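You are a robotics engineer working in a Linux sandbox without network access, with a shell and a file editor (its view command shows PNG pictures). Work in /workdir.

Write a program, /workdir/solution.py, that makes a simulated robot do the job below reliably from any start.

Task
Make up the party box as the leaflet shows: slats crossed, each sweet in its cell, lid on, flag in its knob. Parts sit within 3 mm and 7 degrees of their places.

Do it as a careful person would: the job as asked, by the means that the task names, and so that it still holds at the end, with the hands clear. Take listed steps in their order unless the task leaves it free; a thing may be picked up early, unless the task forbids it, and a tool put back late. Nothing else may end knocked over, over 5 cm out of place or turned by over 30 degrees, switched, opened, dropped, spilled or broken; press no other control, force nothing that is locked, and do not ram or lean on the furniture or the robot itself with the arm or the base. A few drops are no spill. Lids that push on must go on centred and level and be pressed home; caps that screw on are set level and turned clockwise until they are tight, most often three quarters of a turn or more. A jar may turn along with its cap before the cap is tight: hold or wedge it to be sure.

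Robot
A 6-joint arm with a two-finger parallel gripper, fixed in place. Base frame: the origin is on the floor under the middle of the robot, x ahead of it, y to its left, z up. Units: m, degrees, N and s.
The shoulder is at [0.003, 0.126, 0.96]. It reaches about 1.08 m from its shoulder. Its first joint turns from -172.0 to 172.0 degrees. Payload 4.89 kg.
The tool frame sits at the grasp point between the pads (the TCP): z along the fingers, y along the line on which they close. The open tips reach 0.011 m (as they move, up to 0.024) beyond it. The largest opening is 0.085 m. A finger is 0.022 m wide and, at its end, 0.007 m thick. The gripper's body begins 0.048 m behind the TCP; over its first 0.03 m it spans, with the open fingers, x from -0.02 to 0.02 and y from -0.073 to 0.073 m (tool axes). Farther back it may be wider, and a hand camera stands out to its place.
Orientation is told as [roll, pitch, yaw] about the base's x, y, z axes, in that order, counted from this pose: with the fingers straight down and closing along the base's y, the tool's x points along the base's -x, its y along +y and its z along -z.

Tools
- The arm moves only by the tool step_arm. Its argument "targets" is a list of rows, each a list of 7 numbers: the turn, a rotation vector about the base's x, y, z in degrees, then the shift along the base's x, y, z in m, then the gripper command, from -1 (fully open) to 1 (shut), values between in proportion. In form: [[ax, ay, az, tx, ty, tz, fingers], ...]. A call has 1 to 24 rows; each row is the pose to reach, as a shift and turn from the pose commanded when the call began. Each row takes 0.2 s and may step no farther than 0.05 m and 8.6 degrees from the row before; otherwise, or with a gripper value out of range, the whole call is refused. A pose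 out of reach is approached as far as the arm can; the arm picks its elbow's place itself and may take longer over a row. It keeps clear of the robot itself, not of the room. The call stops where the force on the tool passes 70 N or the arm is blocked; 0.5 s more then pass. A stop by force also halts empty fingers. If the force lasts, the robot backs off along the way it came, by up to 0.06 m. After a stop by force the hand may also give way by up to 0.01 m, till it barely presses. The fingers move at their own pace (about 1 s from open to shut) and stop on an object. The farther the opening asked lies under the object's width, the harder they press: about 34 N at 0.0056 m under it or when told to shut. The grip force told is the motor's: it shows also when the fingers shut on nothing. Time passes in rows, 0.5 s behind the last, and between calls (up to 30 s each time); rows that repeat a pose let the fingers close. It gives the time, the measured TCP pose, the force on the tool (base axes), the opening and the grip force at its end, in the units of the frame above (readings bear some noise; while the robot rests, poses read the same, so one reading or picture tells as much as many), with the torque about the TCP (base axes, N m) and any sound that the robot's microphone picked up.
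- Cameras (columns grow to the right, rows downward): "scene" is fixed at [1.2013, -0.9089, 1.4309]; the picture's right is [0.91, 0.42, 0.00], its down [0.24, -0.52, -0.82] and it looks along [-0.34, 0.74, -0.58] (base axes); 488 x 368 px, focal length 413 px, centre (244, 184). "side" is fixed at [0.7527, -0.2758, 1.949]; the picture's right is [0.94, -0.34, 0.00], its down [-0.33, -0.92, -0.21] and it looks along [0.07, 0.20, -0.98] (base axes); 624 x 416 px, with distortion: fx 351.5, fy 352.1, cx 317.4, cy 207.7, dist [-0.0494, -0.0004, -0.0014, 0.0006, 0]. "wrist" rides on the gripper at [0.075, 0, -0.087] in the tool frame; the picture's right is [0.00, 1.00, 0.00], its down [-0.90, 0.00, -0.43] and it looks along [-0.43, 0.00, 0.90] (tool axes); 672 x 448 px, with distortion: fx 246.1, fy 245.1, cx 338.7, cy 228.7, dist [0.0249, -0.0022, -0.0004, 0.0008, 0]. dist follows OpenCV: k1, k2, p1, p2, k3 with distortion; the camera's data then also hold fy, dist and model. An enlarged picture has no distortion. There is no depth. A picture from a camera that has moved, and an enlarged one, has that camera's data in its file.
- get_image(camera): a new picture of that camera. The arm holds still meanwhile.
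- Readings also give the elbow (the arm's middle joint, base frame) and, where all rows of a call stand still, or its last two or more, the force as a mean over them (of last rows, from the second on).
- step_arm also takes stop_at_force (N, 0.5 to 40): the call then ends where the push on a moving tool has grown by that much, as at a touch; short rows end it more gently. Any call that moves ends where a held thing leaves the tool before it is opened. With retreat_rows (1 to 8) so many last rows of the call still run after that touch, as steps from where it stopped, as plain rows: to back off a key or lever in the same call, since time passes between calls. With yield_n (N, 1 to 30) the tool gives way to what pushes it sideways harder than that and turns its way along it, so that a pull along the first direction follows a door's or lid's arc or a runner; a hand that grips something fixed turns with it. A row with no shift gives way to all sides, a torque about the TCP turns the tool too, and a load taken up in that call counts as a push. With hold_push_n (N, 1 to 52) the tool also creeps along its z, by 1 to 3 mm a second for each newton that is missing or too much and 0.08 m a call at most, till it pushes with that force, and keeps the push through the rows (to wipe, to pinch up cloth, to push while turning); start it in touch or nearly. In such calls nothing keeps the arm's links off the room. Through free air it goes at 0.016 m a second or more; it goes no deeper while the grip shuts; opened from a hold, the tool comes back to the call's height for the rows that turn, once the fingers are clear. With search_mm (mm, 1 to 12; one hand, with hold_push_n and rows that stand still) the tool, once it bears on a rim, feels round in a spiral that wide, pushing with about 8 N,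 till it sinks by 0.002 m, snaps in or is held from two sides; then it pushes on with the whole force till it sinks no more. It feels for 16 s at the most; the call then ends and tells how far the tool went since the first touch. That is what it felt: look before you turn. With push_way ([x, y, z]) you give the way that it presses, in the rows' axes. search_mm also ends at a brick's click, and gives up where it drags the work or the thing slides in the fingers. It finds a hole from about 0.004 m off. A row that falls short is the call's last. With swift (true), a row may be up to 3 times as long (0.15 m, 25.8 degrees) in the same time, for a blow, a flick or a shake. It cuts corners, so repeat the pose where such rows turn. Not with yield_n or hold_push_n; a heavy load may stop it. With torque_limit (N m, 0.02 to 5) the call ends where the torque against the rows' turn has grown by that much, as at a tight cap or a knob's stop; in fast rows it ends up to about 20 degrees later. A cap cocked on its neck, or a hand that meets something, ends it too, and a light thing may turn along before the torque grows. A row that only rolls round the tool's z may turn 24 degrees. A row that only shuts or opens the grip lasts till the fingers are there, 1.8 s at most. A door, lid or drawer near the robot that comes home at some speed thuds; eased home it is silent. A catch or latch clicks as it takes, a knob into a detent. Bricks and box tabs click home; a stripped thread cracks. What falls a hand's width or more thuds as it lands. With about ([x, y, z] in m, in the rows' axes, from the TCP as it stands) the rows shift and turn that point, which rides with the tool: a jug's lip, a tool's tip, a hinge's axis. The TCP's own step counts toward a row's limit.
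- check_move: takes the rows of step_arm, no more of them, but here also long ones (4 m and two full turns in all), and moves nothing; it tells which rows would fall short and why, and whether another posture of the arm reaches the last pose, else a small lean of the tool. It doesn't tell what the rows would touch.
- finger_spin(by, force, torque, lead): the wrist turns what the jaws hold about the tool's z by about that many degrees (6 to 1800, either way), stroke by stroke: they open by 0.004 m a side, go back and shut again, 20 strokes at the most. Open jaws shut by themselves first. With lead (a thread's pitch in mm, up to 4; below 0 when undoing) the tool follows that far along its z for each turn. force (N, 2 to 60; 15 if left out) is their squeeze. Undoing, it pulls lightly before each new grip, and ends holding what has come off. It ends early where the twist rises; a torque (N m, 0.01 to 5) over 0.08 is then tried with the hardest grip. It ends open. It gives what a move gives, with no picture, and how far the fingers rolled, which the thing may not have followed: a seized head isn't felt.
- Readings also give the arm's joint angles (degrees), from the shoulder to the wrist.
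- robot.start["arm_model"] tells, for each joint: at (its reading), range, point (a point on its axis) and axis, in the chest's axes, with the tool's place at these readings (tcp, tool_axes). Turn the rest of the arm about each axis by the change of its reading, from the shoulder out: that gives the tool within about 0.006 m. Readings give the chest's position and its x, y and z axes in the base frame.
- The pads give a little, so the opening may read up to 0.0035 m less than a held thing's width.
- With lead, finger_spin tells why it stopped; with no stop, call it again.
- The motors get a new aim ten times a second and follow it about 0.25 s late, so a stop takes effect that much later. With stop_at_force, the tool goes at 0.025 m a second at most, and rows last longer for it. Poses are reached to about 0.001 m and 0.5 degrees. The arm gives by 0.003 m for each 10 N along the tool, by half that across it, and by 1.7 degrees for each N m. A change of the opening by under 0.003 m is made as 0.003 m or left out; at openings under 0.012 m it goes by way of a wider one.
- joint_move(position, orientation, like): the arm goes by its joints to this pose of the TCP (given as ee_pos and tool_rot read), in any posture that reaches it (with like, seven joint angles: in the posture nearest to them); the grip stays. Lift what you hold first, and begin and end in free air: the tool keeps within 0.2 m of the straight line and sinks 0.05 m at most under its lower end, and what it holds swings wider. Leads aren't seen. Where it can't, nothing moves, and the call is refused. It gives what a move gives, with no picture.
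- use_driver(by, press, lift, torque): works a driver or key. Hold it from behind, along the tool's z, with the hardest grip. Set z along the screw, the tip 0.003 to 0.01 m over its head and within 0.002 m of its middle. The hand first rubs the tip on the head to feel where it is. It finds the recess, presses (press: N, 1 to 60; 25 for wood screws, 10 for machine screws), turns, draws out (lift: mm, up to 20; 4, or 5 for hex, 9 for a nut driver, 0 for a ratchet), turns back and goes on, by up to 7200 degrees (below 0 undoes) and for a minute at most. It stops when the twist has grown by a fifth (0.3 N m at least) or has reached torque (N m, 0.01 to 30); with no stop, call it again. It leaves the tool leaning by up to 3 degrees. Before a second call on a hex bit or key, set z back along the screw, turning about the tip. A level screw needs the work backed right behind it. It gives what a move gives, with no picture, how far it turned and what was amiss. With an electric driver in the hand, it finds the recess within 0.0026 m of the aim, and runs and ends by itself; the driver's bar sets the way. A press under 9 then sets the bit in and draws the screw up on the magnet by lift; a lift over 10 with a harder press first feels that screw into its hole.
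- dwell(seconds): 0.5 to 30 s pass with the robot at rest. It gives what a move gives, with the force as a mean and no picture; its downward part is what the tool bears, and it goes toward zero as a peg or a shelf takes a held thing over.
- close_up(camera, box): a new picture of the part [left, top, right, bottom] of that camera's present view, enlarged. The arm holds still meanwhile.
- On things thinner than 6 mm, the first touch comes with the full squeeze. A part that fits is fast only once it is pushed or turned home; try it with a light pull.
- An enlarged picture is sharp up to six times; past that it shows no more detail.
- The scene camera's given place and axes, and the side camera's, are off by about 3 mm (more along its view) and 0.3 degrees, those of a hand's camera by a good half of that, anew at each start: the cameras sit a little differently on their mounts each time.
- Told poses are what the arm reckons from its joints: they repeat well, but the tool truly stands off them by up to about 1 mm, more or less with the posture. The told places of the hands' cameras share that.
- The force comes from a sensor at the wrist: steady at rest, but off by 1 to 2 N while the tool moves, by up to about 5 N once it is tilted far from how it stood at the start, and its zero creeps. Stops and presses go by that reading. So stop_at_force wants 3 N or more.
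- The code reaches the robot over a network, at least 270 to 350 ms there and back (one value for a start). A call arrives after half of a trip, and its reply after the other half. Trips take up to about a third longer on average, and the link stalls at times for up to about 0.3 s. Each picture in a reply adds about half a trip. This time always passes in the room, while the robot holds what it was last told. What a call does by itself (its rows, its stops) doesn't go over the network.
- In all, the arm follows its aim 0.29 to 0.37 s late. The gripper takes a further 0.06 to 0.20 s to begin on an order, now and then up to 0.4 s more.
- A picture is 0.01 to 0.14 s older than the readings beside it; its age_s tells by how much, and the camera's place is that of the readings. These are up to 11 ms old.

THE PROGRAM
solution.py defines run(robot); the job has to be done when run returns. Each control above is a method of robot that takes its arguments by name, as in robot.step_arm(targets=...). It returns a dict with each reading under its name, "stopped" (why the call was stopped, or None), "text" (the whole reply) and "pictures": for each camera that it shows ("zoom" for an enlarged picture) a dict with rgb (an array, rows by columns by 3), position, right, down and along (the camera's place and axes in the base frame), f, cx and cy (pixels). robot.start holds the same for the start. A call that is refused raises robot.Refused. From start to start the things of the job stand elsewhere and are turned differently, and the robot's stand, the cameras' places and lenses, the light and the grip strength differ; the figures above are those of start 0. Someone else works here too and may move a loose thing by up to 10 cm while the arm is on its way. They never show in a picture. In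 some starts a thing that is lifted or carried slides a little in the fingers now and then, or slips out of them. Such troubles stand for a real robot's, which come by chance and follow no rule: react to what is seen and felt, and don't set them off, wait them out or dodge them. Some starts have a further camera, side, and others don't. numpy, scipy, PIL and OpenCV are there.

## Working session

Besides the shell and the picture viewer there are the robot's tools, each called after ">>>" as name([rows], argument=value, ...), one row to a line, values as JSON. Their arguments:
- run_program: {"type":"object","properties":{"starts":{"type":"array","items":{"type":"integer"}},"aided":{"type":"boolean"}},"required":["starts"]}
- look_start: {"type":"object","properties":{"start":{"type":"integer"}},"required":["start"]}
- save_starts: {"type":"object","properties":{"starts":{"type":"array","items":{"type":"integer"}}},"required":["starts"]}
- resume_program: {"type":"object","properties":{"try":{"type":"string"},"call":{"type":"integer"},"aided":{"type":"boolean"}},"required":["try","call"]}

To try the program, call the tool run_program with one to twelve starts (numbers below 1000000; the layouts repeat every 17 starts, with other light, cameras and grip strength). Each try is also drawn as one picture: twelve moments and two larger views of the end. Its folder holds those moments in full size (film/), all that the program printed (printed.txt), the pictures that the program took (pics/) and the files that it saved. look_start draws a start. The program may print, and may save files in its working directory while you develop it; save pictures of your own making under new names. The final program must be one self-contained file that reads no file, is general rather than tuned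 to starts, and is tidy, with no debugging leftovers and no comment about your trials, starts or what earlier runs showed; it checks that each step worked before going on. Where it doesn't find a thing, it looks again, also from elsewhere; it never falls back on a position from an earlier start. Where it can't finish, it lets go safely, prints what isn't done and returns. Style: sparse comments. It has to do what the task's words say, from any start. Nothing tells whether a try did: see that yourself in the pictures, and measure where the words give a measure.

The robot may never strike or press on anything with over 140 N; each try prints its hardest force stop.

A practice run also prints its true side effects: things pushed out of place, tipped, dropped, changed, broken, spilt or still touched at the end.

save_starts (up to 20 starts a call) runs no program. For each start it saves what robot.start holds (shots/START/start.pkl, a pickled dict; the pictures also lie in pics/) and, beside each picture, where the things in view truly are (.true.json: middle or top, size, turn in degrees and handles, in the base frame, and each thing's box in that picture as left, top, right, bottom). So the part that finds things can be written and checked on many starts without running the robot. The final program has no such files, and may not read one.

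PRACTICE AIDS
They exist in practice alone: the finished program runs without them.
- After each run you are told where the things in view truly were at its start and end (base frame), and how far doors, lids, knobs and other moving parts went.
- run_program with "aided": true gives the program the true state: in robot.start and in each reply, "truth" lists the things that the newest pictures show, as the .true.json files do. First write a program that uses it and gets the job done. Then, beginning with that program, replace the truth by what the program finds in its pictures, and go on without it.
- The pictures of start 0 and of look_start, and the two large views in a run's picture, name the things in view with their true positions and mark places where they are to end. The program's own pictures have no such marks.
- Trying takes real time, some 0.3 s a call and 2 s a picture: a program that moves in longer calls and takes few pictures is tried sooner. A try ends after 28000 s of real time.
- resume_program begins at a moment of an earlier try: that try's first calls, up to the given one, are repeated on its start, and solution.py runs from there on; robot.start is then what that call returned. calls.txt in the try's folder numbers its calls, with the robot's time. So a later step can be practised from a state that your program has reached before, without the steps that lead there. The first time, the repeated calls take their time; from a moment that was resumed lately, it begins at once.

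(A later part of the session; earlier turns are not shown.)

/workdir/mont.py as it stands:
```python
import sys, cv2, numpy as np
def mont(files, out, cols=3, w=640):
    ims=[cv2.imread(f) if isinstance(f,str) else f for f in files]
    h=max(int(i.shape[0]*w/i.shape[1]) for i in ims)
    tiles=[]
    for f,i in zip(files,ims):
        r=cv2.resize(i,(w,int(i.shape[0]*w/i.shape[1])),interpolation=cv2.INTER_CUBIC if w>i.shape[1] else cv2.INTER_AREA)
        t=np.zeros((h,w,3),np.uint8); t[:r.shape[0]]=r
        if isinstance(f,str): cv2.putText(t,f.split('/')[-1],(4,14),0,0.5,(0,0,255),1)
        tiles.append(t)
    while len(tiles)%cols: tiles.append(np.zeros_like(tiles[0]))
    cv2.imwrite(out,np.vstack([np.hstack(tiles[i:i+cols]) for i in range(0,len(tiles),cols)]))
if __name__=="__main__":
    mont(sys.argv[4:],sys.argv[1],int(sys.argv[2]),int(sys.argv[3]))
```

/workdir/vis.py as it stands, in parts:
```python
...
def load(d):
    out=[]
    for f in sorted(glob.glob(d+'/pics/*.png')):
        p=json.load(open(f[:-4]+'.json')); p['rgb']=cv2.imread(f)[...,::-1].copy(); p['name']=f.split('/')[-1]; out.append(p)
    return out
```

View /workdir/v/m1.png

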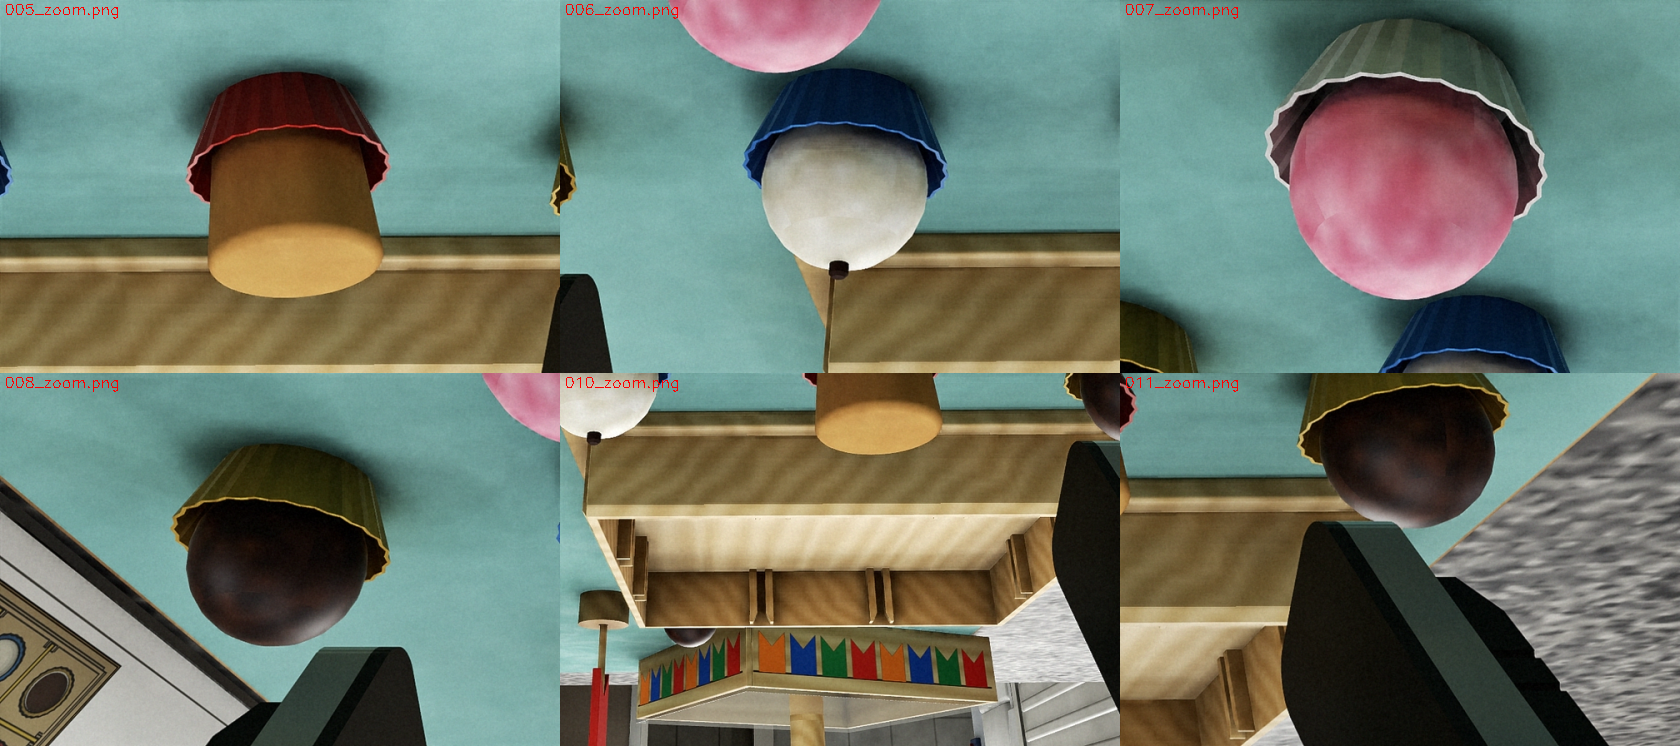

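View /workdir/v/m2.png

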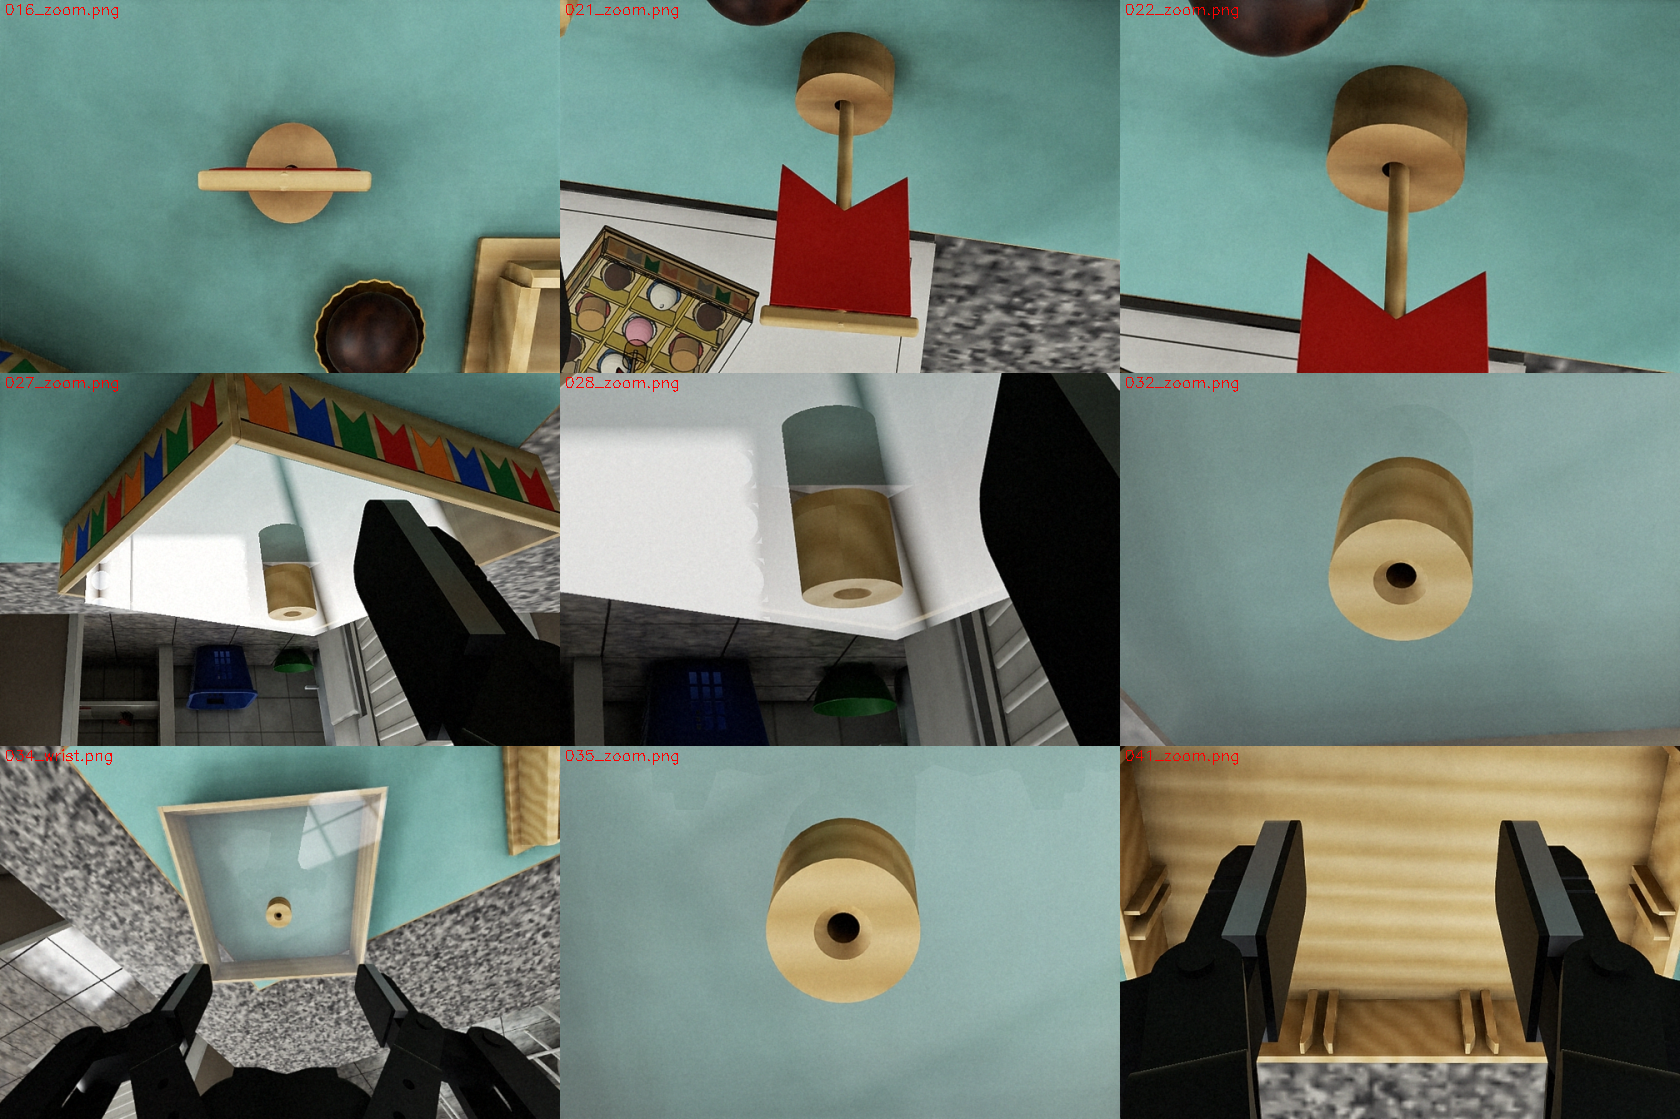

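```bash
cd /workdir; python3 - <<'E'
import json,glob,numpy as np
for n in range(17):
    T={}
    for f in sorted(glob.glob(f'shots/{n}/pics/*.true.json')):
        for t in json.load(open(f))['things']:
            T[(t['name'],tuple(t.get('centre',[0])))]=t
    sl=min(k[1] for k in T if 'slat' in k[0]); B=np.array([sl[0]+.065,sl[1]-.295])
    s=' '.join(f"{k[0][:3]}{'*' if t['tilt']>20 else ''}({k[1][0]-B[0]:.2f},{k[1][1]-B[1]:.2f})" for k,t in T.items() if 'sweet' in k[0] and 'box' not in k[0] or 'fudge' in k[0])
    l=[f"lid({k[1][0]-B[0]:.2f},{k[1][1]-B[1]:.2f},{t['yaw']:.0f})" for k,t in T.items() if 'lid' in k[0]]
    print(n,B.round(3),s,*l)
E
python3 -c "
import pickle
s=pickle.load(open('/workdir/shots/3/start.pkl','rb')); print(s.keys()); print(s['arm_model'])"
```

```text
0 [ 0.825 -0.13 ] cho*(0.17,0.05) cho(-0.16,0.07) cho(0.01,0.21) cho(0.06,-0.19) coc(0.08,0.22) coc(-0.14,0.14) pea(-0.07,0.15) pea(-0.18,0.26) str(-0.06,0.21) lid(-0.06,-0.36,87)
1 [ 0.825 -0.18 ] cho*(0.16,0.23) cho(-0.08,0.49) cho(-0.14,0.09) cho(-0.01,-0.15) coc(0.15,0.08) coc(-0.06,0.21) pea(0.01,0.15) pea(-0.14,0.22) str(-0.16,0.16) lid(-0.03,-0.33,29)
2 [ 0.875 -0.23 ] cho(0.04,-0.15) cho(0.01,0.14) cho(-0.18,0.17) cho*(0.17,0.08) coc(0.04,0.21) coc(-0.06,0.15) pea(-0.08,0.23) pea(-0.17,0.24) str(-0.16,0.10) swe(-0.31,-0.00) lid(-0.05,-0.35,162)
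3 [ 0.825 -0.13 ] cho(-0.06,-0.13) cho(-0.08,0.48) cho(-0.14,0.15) cho(0.07,0.15) coc(0.15,0.18) coc(-0.07,0.15) pea(-0.01,0.15) pea(-0.18,0.24) str(-0.07,0.22) swe(-0.31,-0.00) lid(0.01,-0.33,64)
4 [ 0.825 -0.23 ] cho(0.08,0.18) cho(0.00,0.25) cho(-0.13,0.13) cho(0.12,-0.14) coc(0.10,0.24) coc(-0.07,0.15) pea(-0.01,0.15) pea(-0.18,0.24) str(-0.07,0.22) lid(0.04,-0.32,-112)
5 [ 0.775 -0.23 ] cho(0.14,0.22) cho(-0.01,0.17) cho(-0.10,0.17) cho*(0.17,-0.04) coc*(0.16,0.08) coc(-0.15,0.08) pea(-0.05,0.24) pea(-0.13,0.26) str(-0.07,0.49) lid(-0.04,-0.35,2)
6 [ 0.875 -0.18 ] cho*(0.17,0.25) cho(-0.10,0.49) cho(-0.18,0.10) cho(0.09,-0.23) coc*(0.15,0.14) coc(-0.06,0.17) pea(0.00,0.14) pea(-0.13,0.17) str(-0.04,0.50) swe(-0.31,0.00) lid(-0.05,-0.33,173)
7 [ 0.875 -0.13 ] cho(0.14,0.18) cho(-0.05,0.21) cho(-0.13,0.14) cho(0.08,-0.24) coc(0.16,0.05) coc(-0.07,0.14) pea(-0.01,0.15) pea(-0.13,0.46) str(-0.02,0.46) lid(-0.11,-0.37,-69)
8 [ 0.875 -0.23 ] cho(0.16,-0.02) cho(-0.17,0.23) cho(-0.13,0.17) cho(0.10,-0.14) coc(0.10,0.23) coc(-0.07,0.15) pea(-0.01,0.15) pea(-0.10,0.46) str(-0.16,0.08) swe(-0.31,-0.00) lid(-0.05,-0.35,-166)
9 [ 0.875 -0.13 ] cho(0.10,0.16) cho(-0.01,0.22) cho(-0.14,0.12) cho(0.16,0.04) coc*(0.15,0.23) coc(-0.07,0.15) pea(-0.00,0.14) pea(-0.16,0.24) str(-0.07,0.22) lid(-0.04,-0.34,90)
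10 [ 0.775 -0.18 ] cho(0.14,0.01) cho(-0.19,0.09) cho(-0.14,0.15) cho(0.07,-0.25) coc(0.14,0.17) coc(-0.16,0.21) pea(-0.05,0.14) pea(-0.08,0.25) str(-0.03,0.47) swe(-0.32,0.00) lid(-0.12,-0.36,39)
11 [ 0.925 -0.13 ] cho(0.12,0.21) cho(-0.01,0.25) cho(-0.16,0.16) cho(0.03,-0.16) coc(0.16,0.05) coc(-0.08,0.15) pea(-0.01,0.15) pea(-0.15,0.08) str(-0.14,0.25) lid(-0.05,-0.36,125)
12 [ 0.925 -0.13 ] cho(0.15,0.08) cho(-0.02,0.26) cho(-0.15,0.08) cho(0.08,-0.29) coc*(0.17,0.17) coc(-0.06,0.15) pea(-0.01,0.15) pea(-0.18,0.23) str(-0.08,0.22) swe(-0.32,-0.00) lid(-0.08,-0.32,90)
13 [ 0.925 -0.08 ] cho(0.12,0.17) cho(-0.01,0.22) cho(-0.14,0.08) cho*(0.17,-0.14) coc(0.06,0.16) coc(-0.14,0.17) pea(-0.03,0.14) pea(-0.18,0.25) str(-0.14,0.48) swe(-0.32,-0.01) lid(-0.05,-0.34,-78)
14 [ 0.875 -0.18 ] cho(0.09,0.21) cho(-0.08,0.16) cho(-0.18,0.11) cho(-0.02,-0.18) coc(0.16,0.25) coc(-0.11,0.47) pea(-0.01,0.15) pea(-0.09,0.23) str(-0.02,0.46) swe(-0.31,0.00) lid(-0.03,-0.37,126)
15 [ 0.825 -0.28 ] cho(0.01,-0.16) cho(-0.13,0.47) cho(-0.10,0.19) cho(0.11,-0.22) coc(0.12,0.22) coc(-0.15,0.08) pea(0.01,0.18) pea(-0.09,0.25) str(-0.03,0.47) swe(-0.31,-0.00) lid(-0.07,-0.36,153)
16 [ 0.875 -0.23 ] cho(0.14,0.13) cho(-0.15,0.47) cho(-0.15,0.10) cho(0.08,-0.28) coc(0.16,0.06) coc(-0.06,0.16) pea(-0.13,0.26) pea(-0.09,0.47) str(-0.06,0.22) lid(-0.12,-0.35,-123)
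dict_keys(['stopped', 'text', 'time_s', 'ee_pos', 'tool_rot', 'ft_force', 'wrist_torque', 'grip_width', 'grip_force', 'joint angles', 'elbow', 'chest position', 'chest axes', 'pictures', 'arm_model'])
{'at': [-37.54, 8.81, 0.0, 103.08, 111.93, 90.03, -37.57], 'range': [[-170.0, 170.0], [-95.0, 112.0], [0.0, 0.0], [2.0, 164.0], [-66.0, 273.0], [-170.0, 170.0], [-175.0, 175.0]], 'point': [[0.06, 0.0, 0.0], [0.1441, 0.1094, 0.0], [0.1441, 0.1094, 0.0], [0.1159, -0.0341, 0.42], [0.4043, -0.2558, 0.2738], [0.4817, -0.1551, 0.2738], [0.561, -0.2161, 0.1739]], 'axis': [[0.0, 0.0, 1.0], [0.6093, 0.7929, 0.0], [0.0, 0.0, 0.0], [0.6093, 0.7929, 0.0], [-0.6093, -0.7929, 0.0], [-0.7929, 0.6093, -0.0007], [0.0002, -0.0009, -1.0]], 'slides': [False, False, False, False, False, False, False], 'tcp': [0.561, -0.2162, 0.0318], 'tool_axes': [[-1.0, -0.0005, -0.0002], [-0.0005, 1.0, -0.0009], [0.0002, -0.0009, -1.0]]}
```

```bash
cd /workdir; cat > base.py <<'E'
import numpy as np, cv2, pickle
from scipy.spatial.transform import Rotation as Rot
np.set_printoptions(precision=4,suppress=True,linewidth=200)
R0=np.diag([-1.,1,-1]); Z=np.array([0,0,1.])
def rv(v): return Rot.from_rotvec(v).as_matrix()
def rot(axis,deg): return Rot.from_euler(axis,deg,degrees=True).as_matrix()
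def ori(yaw,tilt=0,az=None):
    a=np.radians(yaw if az is None else az); k=np.array([np.sin(a),-np.cos(a),0])
    return rv(k*np.radians(tilt))@rot('z',yaw)@R0
def split(p,R):
    k=np.cross(-Z,R[:,2]); s=np.linalg.norm(k); t=k*(np.arctan2(s,-R[2,2])/s if s>1e-9 else 0)
    M=rv(-t)@R@R0; az=np.arctan2(p[1],p[0]-.06)-.2
    return np.r_[p,t[:2],(np.arctan2(M[1,0],M[0,0])-az+np.pi)%(2*np.pi)-np.pi+az]
def join(x): return x[:3],rv([x[3],x[4],0])@rv([0,0,x[5]])@R0
def tip(w): return 0.0112+np.sqrt(.057**2-(w/2-.005)**2)-.0429
class Arm:
    def __init__(s,robot):
        s.robot=robot; s.take(robot.start); s.g=s.w if s.w>.083 else 0; s.shots=[]
    def take(s,r):
        s.r=r; s.p=np.array(r['ee_pos']); s.R=Rot.from_euler('xyz',r['tool_rot'],degrees=True).as_matrix()@R0
        s.w=r['grip_width']; s.f=np.array(r['ft_force']); return r
    def go(s,*way,grip=None,step=0.045,hold=0,**kw):
        if grip is not None: s.g=grip
        poses=[]; x=split(s.p,s.R); R=s.R
        for q,S in way:
            R=R if S is None else S; y=split(np.array(q,float),R); d=y-x
            n=max(1,int(np.ceil(max(np.linalg.norm(d[:3])/step,np.degrees(np.linalg.norm(d[3:]))/7.5))))
            poses+=[join(x+d*i/n) for i in range(1,n+1)]; x=y
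        poses+=[join(x)]*hold
        for i in range(0,len(poses),24):
            rows=[[*np.degrees(Rot.from_matrix(S@s.R.T).as_rotvec()),*(q-s.p),np.clip(1-2*s.g/0.085,-1,1)] for q,S in poses[i:i+24]]
            r=s.take(s.robot.step_arm(targets=[[float(x) for x in w] for w in rows],**kw))
            if r['stopped']: print('STOPPED',r['stopped']); break
        return r
    def grip(s,w):
        s.g=w; return s.take(s.robot.step_arm(targets=[[0,0,0,0,0,0,float(np.clip(1-2*w/.085,-1,1))]]))
    def say(s,t=''): print(t,s.p,np.round(s.r['tool_rot'],2),'F',s.f,'w',s.w,s.r['grip_force'],'t',s.r['time_s'])
    def pic(s,box=None,cam='wrist',tag=''):
        r=s.robot.get_image(camera=cam) if box is None else s.robot.close_up(camera=cam,box=[int(b) for b in box])
        p=dict(list(r['pictures'].values())[0]); p['tag']=tag; p['p']=s.p; p['R']=s.R; p['q']=s.r['joint angles']; p['w']=s.r['grip_width']
        s.truth=p['truth']=r.get('truth'); s.shots.append(p); return p
    def zoom(s,P,size,tag=''):
        c=s.p+s.R@np.array([0.075,0,-0.087]); A=s.R@np.array([[0,1,0],[-.9028,0,-.4299],[-.4299,0,.9028]]).T
        d=A.T@(np.array(P)-c); u,v=338.7+246.1*d[0]/d[2],228.7+245.1*d[1]/d[2]; h=max(37,246*size/2/d[2])
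        h=min(h,224); u=np.clip(u,1.5*h,672-1.5*h); v=np.clip(v,h,448-h)
        return s.pic([u-1.5*h,v-h,u+1.5*h,v+h],tag=tag)
    def save(s): pickle.dump(s.shots,open('shots.pkl','wb'))
def things(T,key): return [t for t in (T['things'] if isinstance(T,dict) else T) if key in t['name']]
E
cat > e4.py <<'E'
def run(robot):
    A=Arm(robot); T=robot.start['truth']
    sl=min(t['centre'] for t in things(T,'slat')); B=np.array([sl[0]+0.065,sl[1]-0.295,0.757])
    A.go(([A.p[0],A.p[1],1.1],None),([B[0],B[1],1.0],ori(0)),([B[0],B[1],.8],None))
    for w in (.085,.06,.045,.03,0):
        A.grip(w); A.go(([B[0],B[1],.757+tip(w)+.004],None)); A.go(([B[0],B[1],.757+tip(w)-.003],None),step=.0007,stop_at_force=3); A.say(f'touch {w} {A.p[2]-tip(A.w):.4f}')
        A.go(([B[0],B[1],.8],None))
    for t,ws,h in ((things(T,'fudge')[0],(.036,.032,.028),.0165),(things(T,'cocon')[1],(.037,.033,.029,.025,0),.0165),(things(T,'straw')[0],(.040,.036,.032),.008),(things(T,'choc')[0],(.038,.034,.030),.0165)):
        c=np.array(t['centre']); print(t['name'],c)
        A.go(([A.p[0],A.p[1],.86],None),([c[0],c[1],.86],None),grip=.05)
        A.go(([c[0],c[1],.81],None)); A.go(([c[0],c[1],.752+h+tip(.031)],None),step=.005); A.say('down')
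        for w in ws: A.grip(w); A.say(f' grip {w}'); print('   ',A.r['text'][-200:].replace('\n',' | ')) if w==ws[-1] else 0
        z=A.p[2]; A.go((A.p+[0,0,.04],None),step=.01); A.say(' up'); A.zoom(A.p+[0,0,-.02],.08,'held'); print([(q['name'],q['centre'],q['tilt']) for q in A.truth if 'centre' in q and np.linalg.norm(q['centre']-A.p)<.05])
        A.go(([c[0],c[1],z],None),step=.005); A.grip(.05)
    A.go((A.p+[0,0,.1],None)); A.save()
E
cat base.py e4.py > solution.py
```

```text
(no output)
```

>>> run_program(starts=[3], aided=true)

```text
start 3: the program ran to its end; ended at 114 s after 64 calls; force stops 0; side effects: none; picture: runs/008_start3/film.png
truly, at the start (base frame, m): divider slat middle [0.76, 0.165, 0.764], turned 180.0 degrees; divider slat middle [0.76, 0.205, 0.764], turned 180.0 degrees; divider slat middle [0.76, 0.245, 0.764], turned 180.0 degrees; divider slat middle [0.76, 0.285, 0.764], turned 180.0 degrees; chocolate sweet middle [0.76, -0.262, 0.769], turned -98.0 degrees; chocolate sweet middle [0.749, 0.349, 0.757], turned 173.0 degrees; chocolate sweet middle [0.68, 0.025, 0.769], turned 90.0 degrees; chocolate sweet middle [0.891, 0.018, 0.769], turned -48.0 degrees; coconut sweet middle [0.97, 0.053, 0.757], turned 156.0 degrees; coconut sweet middle [0.75, 0.025, 0.769], turned 90.0 degrees; peanut fudge middle [0.82, 0.025, 0.768], turned 90.0 degrees; peanut fudge middle [0.647, 0.107, 0.768], turned 126.0 degrees; strawberry sweet middle [0.75, 0.095, 0.769], turned 90.0 degrees; window lid middle [0.834, -0.464, 0.785], turned 64.0 degrees; little flag middle [0.71, -0.293, 0.794], turned 90.0 degrees; sweets leaflet middle [0.51, -0.13, 0.873], turned 90.0 degrees
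truly, at the end (base frame, m): divider slat middle [0.76, 0.165, 0.764], turned 180.0 degrees; divider slat middle [0.76, 0.205, 0.764], turned 180.0 degrees; divider slat middle [0.76, 0.245, 0.764], turned 180.0 degrees; divider slat middle [0.76, 0.285, 0.764], turned 180.0 degrees; chocolate sweet middle [0.76, -0.262, 0.769], turned -99.0 degrees; chocolate sweet middle [0.749, 0.349, 0.757], turned 173.0 degrees; chocolate sweet middle [0.68, 0.025, 0.769], turned 90.0 degrees; chocolate sweet middle [0.891, 0.018, 0.769], turned -48.0 degrees; coconut sweet middle [0.97, 0.053, 0.757], turned 156.0 degrees; coconut sweet middle [0.749, 0.025, 0.769], turned 90.0 degrees; peanut fudge middle [0.82, 0.025, 0.768], turned 90.0 degrees; peanut fudge middle [0.647, 0.107, 0.768], turned 126.0 degrees; strawberry sweet middle [0.75, 0.095, 0.769], turned 90.0 degrees; window lid middle [0.834, -0.464, 0.785], turned 64.0 degrees; little flag middle [0.71, -0.293, 0.794], turned 90.0 degrees; sweets box middle [0.825, -0.13, 0.768], turned 90.0 degrees
.0002, 0.96] | chest axes: [[1.0, 0.0, 0.0], [0.0, 1.0, 0.0], [0.0, 0.0, 1.0]]
 up [0.8202 0.0257 0.8325] [0. 0. 0.] F [ 0.1  0.7 -0.2] w 0.034 21.5 t 51.7
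[('peanut fudge', [0.82, 0.026, 0.809], 0)]
coconut sweet [0.75  0.025 0.769]
down [0.7509 0.0256 0.7932] [0.  0.1 0. ] F [0.3 0.3 0.4] w 0.0499 0.0 t 61.7
 grip 0.037 [0.7509 0.0256 0.7932] [0. 0. 0.] F [0.1 0.3 0.2] w 0.0367 0.1 t 63.1
 grip 0.033 [0.7509 0.0256 0.7932] [0. 0. 0.] F [0.1 0.3 0.5] w 0.0331 0.6 t 65.0
 grip 0.029 [0.7509 0.0256 0.7932] [0. 0. 0.] F [0.2 0.2 0.6] w 0.0331 14.7 t 66.6
 grip 0.025 [0.7509 0.0256 0.7932] [0. 0. 0.] F [0.2 0.5 0.3] w 0.0331 27.8 t 68.0
 grip 0 [0.7509 0.0256 0.7932] [0. 0. 0.] F [0.  0.4 0.4] w 0.0331 34.8 t 69.9
    .0, -9.1] | elbow: [0.3331, -0.0359, 1.284] | joints allow a turn about the tool's z of: [180.0, -160.0] | chest position: [0.0, 0.0002, 0.96] | chest axes: [[1.0, 0.0, 0.0], [0.0, 1.0, 0.0], [0.0, 0.0, 1.0]]
 up [0.7502 0.0255 0.8329] [0. 0. 0.] F [-0.4  0.1 -0.2] w 0.0331 35.7 t 71.9
[('coconut sweet', [0.75, 0.025, 0.809], 0)]
strawberry sweet [0.75  0.095 0.769]
down [0.7505 0.0956 0.7843] [0.  0.1 0. ] F [0.2 0.3 0.4] w 0.0496 0.1 t 82.1
 grip 0.04 [0.7505 0.0956 0.7842] [0.  0.1 0. ] F [0.1 0.6 0.4] w 0.0396 0.1 t 83.5
 grip 0.036 [0.7505 0.0956 0.7843] [0.  0.1 0. ] F [0.1 0.6 0.5] w 0.0364 1.4 t 85.3
 grip 0.032 [0.7505 0.0956 0.7845] [0. 0. 0.] F [0.  0.5 1.1] w 0.0352 6.8 t 86.8
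    0, -3.2] | elbow: [0.3431, -0.0089, 1.2771] | joints allow a turn about the tool's z of: [170.0, -170.0] | chest position: [0.0, 0.0002, 0.96] | chest axes: [[1.0, 0.0, 0.0], [0.0, 1.0, 0.0], [0.0, 0.0, 1.0]]
 up [0.7499 0.0956 0.824 ] [0. 0. 0.] F [-0.2  0.2 -0.3] w 0.0352 6.7 t 88.8
[('strawberry sweet', [0.75, 0.096, 0.808], 0)]
chocolate sweet [ 0.76  -0.262  0.769]
down [ 0.7596 -0.2624  0.7936] [0.  0.1 0. ] F [-0.6  0.3  0.2] w 0.0499 0.1 t 99.9
 grip 0.038 [ 0.7596 -0.2624  0.7937] [0.  0.1 0. ] F [-0.3  0.2  0.3] w 0.0379 0.1 t 101.5
 grip 0.034 [ 0.7596 -0.2624  0.7937] [0.  0.1 0. ] F [-0.3  0.2  0.5] w 0.034 0.0 t 103.4
 grip 0.03 [ 0.7596 -0.2624  0.7937] [0.  0.1 0. ] F [-0.2  0.1  0.4] w 0.0329 7.5 t 105.2
    1, -30.9] | elbow: [0.3282, -0.152, 1.2519] | joints allow a turn about the tool's z of: [200.0, -140.0] | chest position: [0.0, 0.0002, 0.96] | chest axes: [[1.0, 0.0, 0.0], [0.0, 1.0, 0.0], [0.0, 0.0, 1.0]]
 up [ 0.7597 -0.2618  0.8331] [0. 0. 0.] F [ 0.   0.7 -0.3] w 0.0329 7.2 t 107.2
[('chocolate sweet', [0.76, -0.262, 0.808], 0)]
```

```bash
cd /workdir; head -22 runs/008_start3/printed.txt | cut -c1-200; P=runs/008_start3/pics; python3 mont.py v/m1.png 4 420 $(ls $P/*zoom.png)
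```

```text
STOPPED stopped in row 8: the force on the tool changed by as much as was asked; the commanded pose now lies on the row's line, as far along as the tool got
touch 0.085 0.7578 [ 0.8252 -0.1298  0.7689] [0. 0. 0.] F [-0.1  0.3  0.9] w 0.0852 0.1 t 8.8
STOPPED stopped in row 9: the force on the tool changed by as much as was asked; the commanded pose now lies on the row's line, as far along as the tool got
touch 0.06 0.7577 [ 0.8247 -0.13    0.7771] [0. 0. 0.] F [-0.1  0.3  0.7] w 0.0604 0.6 t 15.5
STOPPED stopped in row 10: the force on the tool changed by as much as was asked; the commanded pose now lies on the row's line, as far along as the tool got
touch 0.045 0.7578 [ 0.8258 -0.1303  0.7803] [0. 0. 0.] F [0.1 0.4 1.1] w 0.0451 0.5 t 22.3
STOPPED stopped in row 10: the force on the tool changed by as much as was asked; the commanded pose now lies on the row's line, as far along as the tool got
touch 0.03 0.7573 [ 0.825  -0.1307  0.7817] [0. 0. 0.] F [0.5 0.3 0.6] w 0.0304 0.0 t 29.1
STOPPED stopped in row 11: the force on the tool changed by as much as was asked; the commanded pose now lies on the row's line, as far along as the tool got
touch 0 0.7573 [ 0.8246 -0.1303  0.7824] [-0.1  0.   0. ] F [0.5 0.4 0.7] w 0.0 25.6 t 36.1
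peanut fudge [0.82  0.025 0.768]
down [0.8202 0.0249 0.7922] [0.  0.1 0. ] F [0.3 0.3 0.2] w 0.0499 0.1 t 44.6
 grip 0.036 [0.8203 0.0249 0.7924] [0. 0. 0.] F [0.3 0.5 0.2] w 0.036 0.1 t 46.2
 grip 0.032 [0.8203 0.0249 0.7925] [0. 0. 0.] F [0.1 0.5 0.3] w 0.0348 6.8 t 47.6
 grip 0.028 [0.8203 0.0249 0.7925] [0. 0. 0.] F [-0.1  0.6  0.4] w 0.034 20.7 t 49.7
    0, -8.3] | elbow: [0.3749, -0.0391, 1.2429] | joints allow a turn about the tool's z of: [180.0, -160.0] | chest position: [0.0, 0.0002, 0.96] | chest axes: [[1.0, 0.0, 0.0], [0.0, 1.0, 0.0], [0.0
 up [0.8202 0.0257 0.8325] [0. 0. 0.] F [ 0.1  0.7 -0.2] w 0.034 21.5 t 51.7
[('peanut fudge', [0.82, 0.026, 0.809], 0)]
coconut sweet [0.75  0.025 0.769]
down [0.7509 0.0256 0.7932] [0.  0.1 0. ] F [0.3 0.3 0.4] w 0.0499 0.0 t 61.7
 grip 0.037 [0.7509 0.0256 0.7932] [0. 0. 0.] F [0.1 0.3 0.2] w 0.0367 0.1 t 63.1
 grip 0.033 [0.7509 0.0256 0.7932] [0. 0. 0.] F [0.1 0.3 0.5] w 0.0331 0.6 t 65.0
```

View /workdir/v/m1.png

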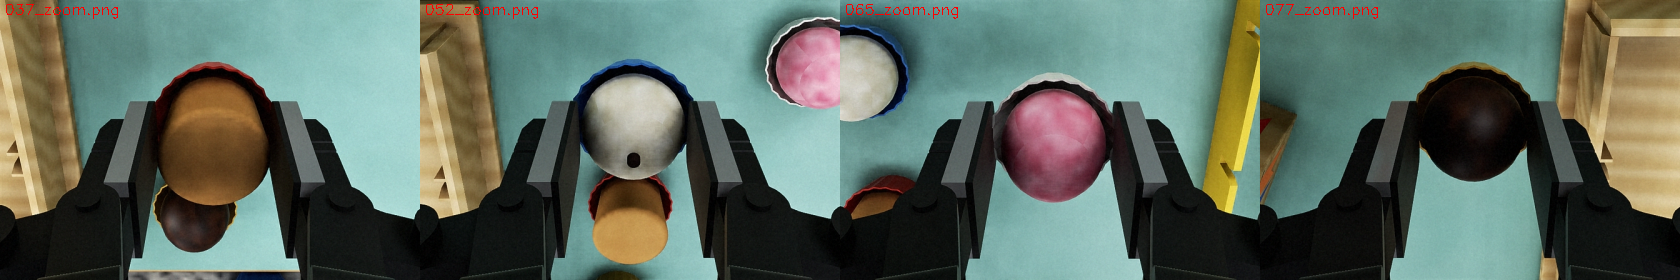

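```bash
cd /workdir; cat > e5.py <<'E'
def near(A,key,c):
    t=min(things(A.truth,key),key=lambda q:np.linalg.norm(q['centre']-np.array(c))); print('   truth',t['name'],t['centre'],t['yaw'],t['tilt']); return t
def run(robot):
    A=Arm(robot); T=robot.start['truth']
    sl=sorted(t['centre'] for t in things(T,'slat')); B=np.array([sl[0][0]+0.065,sl[0][1]-0.295,0.7575])
    A.go(([A.p[0],A.p[1],1.1],None),([B[0],B[1],1.0],ori(0)),([B[0]-.02,B[1],.85],None)); A.pic([180,190,498,402],tag='fb')
    for c,d,yaw in zip(sl,([-.028,0],[.028,0],[0,-.028],[0,.028]),(90,90,0,0)):
        zt=.764+tip(.003)
        A.go(([A.p[0],A.p[1],.88],None),([c[0],c[1],.88],ori(0)),grip=.02); A.zoom(c,.2,'rack')
        A.go(([c[0],c[1],.81],None)); A.go(([c[0],c[1],zt],None),step=.008); A.grip(0); A.say('slat')
        A.go(([c[0],c[1],.81],None),step=.01); A.say(' up')
        P=B+[*d,0]; z0=zt+.0055
        A.go(([c[0],c[1],.86],None),([P[0],P[1],.86],ori(yaw)),([P[0],P[1],z0+.03],None)); A.go(([P[0],P[1],z0+.03],ori(yaw))); A.say(' over')
        A.zoom(A.p+A.R@[.06,0,.02],.08,'slat'); A.pic(tag='slatw'); near(A,'slat',A.p)
        A.go(([P[0],P[1],z0-.003],None),step=.003,stop_at_force=8); A.say(f' in {A.p[2]-z0:.4f}')
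        A.grip(.015); A.go(([P[0],P[1],.88],None)); A.zoom(B,.22,'after'); near(A,'slat',P); near(A,'sweets box',P)
    t=things(T,'lid')[0]; c=np.array(t['centre']); y=(t['yaw']+45)%90-45; zt=.803+tip(.02)
    A.go(([c[0],c[1],.9],ori(y)),grip=.045); A.zoom(c,.27,'lid'); A.go(([c[0],c[1],zt],None),step=.01); A.grip(0); A.say('lid')
    A.go(([c[0],c[1],.92],None),step=.02); A.say(' up'); A.pic(tag='lidheld'); near(A,'lid',A.p)
    A.go(([B[0],B[1],.92],ori(0)),([B[0],B[1],zt+.04],None)); A.go(([B[0],B[1],zt+.04],ori(0))); A.pic(tag='lidover'); near(A,'lid',A.p)
    A.go(([B[0],B[1],zt],None),step=.003,stop_at_force=4); A.say(f' on {A.p[2]-zt:.4f}')
    A.go(([B[0],B[1],zt],None),step=.002,stop_at_force=25); A.say(f' on {A.p[2]-zt:.4f}'); print(A.r['text'][:300])
    A.grip(.045); A.go(([B[0],B[1],.93],None)); A.zoom(B,.27,'lidon'); L=near(A,'lid',B)
    t=things(T,'flag')[0]; c=np.array(t['centre']); print(t); zt=.818+tip(.003)
    A.go(([c[0],c[1],.93],ori(90)),grip=.03); A.zoom(c+[0,0,.03],.08,'flag'); A.go(([c[0],c[1],zt],None),step=.01); A.grip(0); A.say('flag')
    A.go(([c[0],c[1],.95],None),step=.01); A.pic(tag='flagheld'); A.zoom(A.p-[0,0,.05],.1,'flagheld'); near(A,'flag',A.p)
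    top=L['foot_top_z'][1]; z0=zt+top-.752
    A.go(([B[0],B[1],.95],None),([B[0],B[1],z0+.005],None)); A.go(([B[0],B[1],z0+.005],None)); A.zoom([B[0],B[1],top],.05,'flagover'); near(A,'flag',A.p)
    A.go(([B[0],B[1],z0-.025],None),step=.002,stop_at_force=4); A.say(f' in {A.p[2]-z0:.4f}'); A.grip(.03); A.go((A.p+[0,0,.06],None)); A.pic(tag='end'); print(near(A,'flag',A.p)); A.save()
E
cat base.py e5.py > solution.py
```

```text
(no output)
```

>>> run_program(starts=[3], aided=true)

```text
start 3: the program ran to its end; ended at 150 s after 86 calls; force stops 0; side effects: none; picture: runs/009_start3/film.png
truly, at the start (base frame, m): divider slat middle [0.76, 0.165, 0.764], turned 180.0 degrees; divider slat middle [0.76, 0.205, 0.764], turned 180.0 degrees; divider slat middle [0.76, 0.245, 0.764], turned 180.0 degrees; divider slat middle [0.76, 0.285, 0.764], turned 180.0 degrees; chocolate sweet middle [0.76, -0.262, 0.769], turned -98.0 degrees; chocolate sweet middle [0.749, 0.349, 0.757], turned 173.0 degrees; chocolate sweet middle [0.68, 0.025, 0.769], turned 90.0 degrees; chocolate sweet middle [0.891, 0.018, 0.769], turned -48.0 degrees; coconut sweet middle [0.97, 0.053, 0.757], turned 156.0 degrees; coconut sweet middle [0.75, 0.025, 0.769], turned 90.0 degrees; peanut fudge middle [0.82, 0.025, 0.768], turned 90.0 degrees; peanut fudge middle [0.647, 0.107, 0.768], turned 126.0 degrees; strawberry sweet middle [0.75, 0.095, 0.769], turned 90.0 degrees; window lid middle [0.834, -0.464, 0.785], turned 64.0 degrees; little flag middle [0.71, -0.293, 0.794], turned 90.0 degrees; sweets leaflet middle [0.51, -0.13, 0.873], turned 90.0 degrees
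truly, at the end (base frame, m): divider slat middle [0.76, 0.165, 0.764], turned 180.0 degrees; divider slat middle [0.854, -0.13, 0.77], turned -90.0 degrees; divider slat middle [0.826, -0.158, 0.77], turned 180.0 degrees; divider slat middle [0.826, -0.101, 0.783], turned -180.0 degrees; chocolate sweet middle [0.76, -0.262, 0.769], turned -98.0 degrees; chocolate sweet middle [0.749, 0.349, 0.757], turned 173.0 degrees; chocolate sweet middle [0.68, 0.025, 0.769], turned 90.0 degrees; chocolate sweet middle [0.891, 0.018, 0.769], turned -48.0 degrees; coconut sweet middle [0.97, 0.053, 0.757], turned 156.0 degrees; coconut sweet middle [0.75, 0.025, 0.769], turned 90.0 degrees; peanut fudge middle [0.82, 0.025, 0.768], turned 90.0 degrees; peanut fudge middle [0.647, 0.107, 0.768], turned 126.0 degrees; strawberry sweet middle [0.75, 0.095, 0.769], turned 90.0 degrees; window lid middle [0.825, -0.128, 0.796], turned 90.0 degrees; little flag middle [0.822, -0.131, 0.853], turned 90.0 degrees; sweets box middle [0.826, -0.13, 0.768], turned 90.0 degrees
   truth divider slat [0.825, -0.158, 0.77] 180.0 180
   truth sweets box [0.825, -0.13, 0.768] 90.0 0
slat [0.7592 0.2853 0.7894] [-0.3 -0.1  0.3] F [0.1 0.2 0.2] w 0.0029 30.6 t 86.3
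 up [0.7603 0.2855 0.8101] [-0.3 -0.1  0.3] F [0.  0.3 0.2] w 0.0029 30.7 t 87.9
 over [ 0.8258 -0.1015  0.8246] [-0.1  0.1 -0.2] F [0.1 0.5 0.4] w 0.0029 30.8 t 92.6
   truth divider slat [0.826, -0.102, 0.799] 180.0 180
STOPPED stopped in row 9: the force on the tool changed by as much as was asked; the commanded pose now lies on the row's line, as far along as the tool got
 in 0.0129 [ 0.8249 -0.1017  0.8076] [-0.1 -0.4 -0.2] F [0.2 0.5 0.7] w 0.0029 30.9 t 96.3
   truth divider slat [0.826, -0.102, 0.783] 180.0 171
   truth sweets box [0.825, -0.13, 0.768] 90.0 0
lid [ 0.8326 -0.466   0.8234] [ -0.2   0.2 -25.8] F [0.6 1.8 1.1] w 0.024 35.8 t 107.4
 up [ 0.8335 -0.462   0.928 ] [ -0.4  -0.5 -25.7] F [ 0.3  0.4 -1.8] w 0.024 35.4 t 109.4
   truth window lid [0.834, -0.463, 0.895] 64.0 1
   truth window lid [0.825, -0.13, 0.83] 90.0 1
STOPPED stopped in row 14: the force on the tool changed by as much as was asked; the commanded pose now lies on the row's line, as far along as the tool got
 on 0.0068 [ 0.825  -0.1308  0.8349] [0.3 0.1 0. ] F [ 0.   0.6 -1.7] w 0.024 35.8 t 119.0
 on 0.0055 [ 0.8247 -0.1297  0.8336] [0.3 0.  0. ] F [-5.6  0.2  8.5] w 0.024 36.1 t 120.8
time_s: 120.8
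ee_pos: [0.8247, -0.1297, 0.8336]
tool_rot: [0.3, 0.0, 0.0]
ft_force: [-5.6, 0.2, 8.5]
wrist_torque: [-0.06, 0.08, -0.03]
grip_width: 0.024
grip_force: 36.1
joint angles: [-19.7, 47.3, 0.0, 68.8, 116.0, 89.8, -19.7]
elbow: [0.3572, -0.099, 1.2482]
joints allow a turn about the tool's z
   truth window lid [0.825, -0.129, 0.796] 90.0 2
{'name': 'little flag', 'centre': [0.71, -0.293, 0.794], 'size': [0.038, 0.004, 0.085], 'yaw': 90.0, 'tilt': 3, 'foot_top_z': [0.751, 0.838]}
flag [ 0.7105 -0.2927  0.8436] [ 0.1  0.  90. ] F [0.1 0.6 0.6] w 0.0043 32.7 t 134.2
   truth little flag [0.71, -0.294, 0.9] 90.0 4
   truth little flag [0.824, -0.131, 0.879] 90.0 4
STOPPED stopped in row 15: the force on the tool changed by as much as was asked; the commanded pose now lies on the row's line, as far along as the tool got
 in -0.0214 [ 0.8247 -0.1305  0.9028] [-0.1  0.1 90. ] F [-0.8 -0.1 -1. ] w 0.0043 32.0 t 146.5
   truth little flag [0.822, -0.131, 0.853] 90.0 6
{'name': 'little flag', 'centre': [0.822, -0.131, 0.853], 'size': [0.038, 0.004, 0.085], 'yaw': 90.0, 'tilt': 6, 'foot_top_z': [0.809, 0.897]}
```

```bash
cd /workdir; head -24 runs/009_start3/printed.txt | cut -c1-160; P=runs/009_start3/pics; ls $P/*.png | xargs -n1 basename | tr '\n' ' '; python3 mont.py v/m1.png 4 480 $(ls $P/*.png | sed -n '5,20p')
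```

```text
slat [0.7603 0.1647 0.7886] [ 0.  -0.1  0. ] F [0.  0.1 0.4] w 0.0029 31.3 t 12.2
STOPPED stopped in row 3: the held thing left the tool; the commanded pose is now the measured one
 up [0.7597 0.1653 0.8103] [ 0.  -0.1  0. ] F [ 0.2 -0.1  0.1] w 0.0 28.8 t 14.0
 over [ 0.7979 -0.1297  0.8245] [ 0.1  0.  89.9] F [-0.2  0.4  0.1] w 0.0 28.9 t 19.4
   truth divider slat [0.76, 0.165, 0.764] 180.0 0
 in -0.0029 [ 0.7964 -0.1299  0.7918] [ 0.1  0.  89.9] F [-0.1  0.3  0.4] w 0.0 29.0 t 23.7
   truth divider slat [0.76, 0.165, 0.764] 180.0 0
   truth sweets box [0.825, -0.13, 0.768] 90.0 0
slat [0.7603 0.2054 0.7889] [-0.1  0.2  0.1] F [0.  0.2 0.5] w 0.0029 30.9 t 36.5
 up [0.7595 0.2047 0.8095] [-0.1  0.2  0.1] F [0.  0.2 0. ] w 0.0029 30.6 t 38.2
 over [ 0.8532 -0.1301  0.8255] [-0.2  0.  89.9] F [-0.3  0.3  0.1] w 0.0029 30.3 t 43.4
   truth divider slat [0.853, -0.13, 0.8] -90.0 0
 in 0.0003 [ 0.8535 -0.1295  0.795 ] [ 0.   0.1 90.1] F [0.3 0.  8. ] w 0.0032 30.8 t 47.9
   truth divider slat [0.853, -0.13, 0.77] -90.0 0
   truth sweets box [0.825, -0.13, 0.768] 90.0 0
slat [0.76   0.2448 0.7896] [ 0.  -0.3  0.3] F [-0.1  0.2  0.4] w 0.0029 30.6 t 61.0
 up [0.7597 0.2448 0.8095] [ 0.  -0.4  0.3] F [ 0.2  0.6 -0.2] w 0.0029 30.7 t 62.6
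 over [ 0.8248 -0.1577  0.825 ] [ 0.1  0.  -0.1] F [0.4 0.6 0.3] w 0.0029 30.7 t 67.5
   truth divider slat [0.825, -0.158, 0.799] 180.0 180
STOPPED stopped in row 12: the force on the tool changed by as much as was asked; the commanded pose now lies on the row's line, as far along as the tool got
 in 0.0011 [ 0.8255 -0.1576  0.7958] [ 0.1 -0.1 -0.1] F [-0.4  0.7  1.3] w 0.0029 30.6 t 72.2
   truth divider slat [0.825, -0.158, 0.77] 180.0 180
   truth sweets box [0.825, -0.13, 0.768] 90.0 0
slat [0.7592 0.2853 0.7894] [-0.3 -0.1  0.3] F [0.1 0.2 0.2] w 0.0029 30.6 t 86.3
000_scene.png 000_side.png 000_wrist.png 002_zoom.png 005_zoom.png 014_zoom.png 015_wrist.png 020_zoom.png 023_zoom.png 032_zoom.png 033_wrist.png 038_zoom.png 041_zoom.png 050_zoom.png 051_wrist.png 056_zoom.png 059_zoom.png 068_zoom.png 069_wrist.png 074_zoom.png 076_zoom.png 081_wrist.png 085_wrist.png 091_zoom.png 094_zoom.png 099_wrist.png 100_zoom.png 103_zoom.png 108_wrist.png 
```

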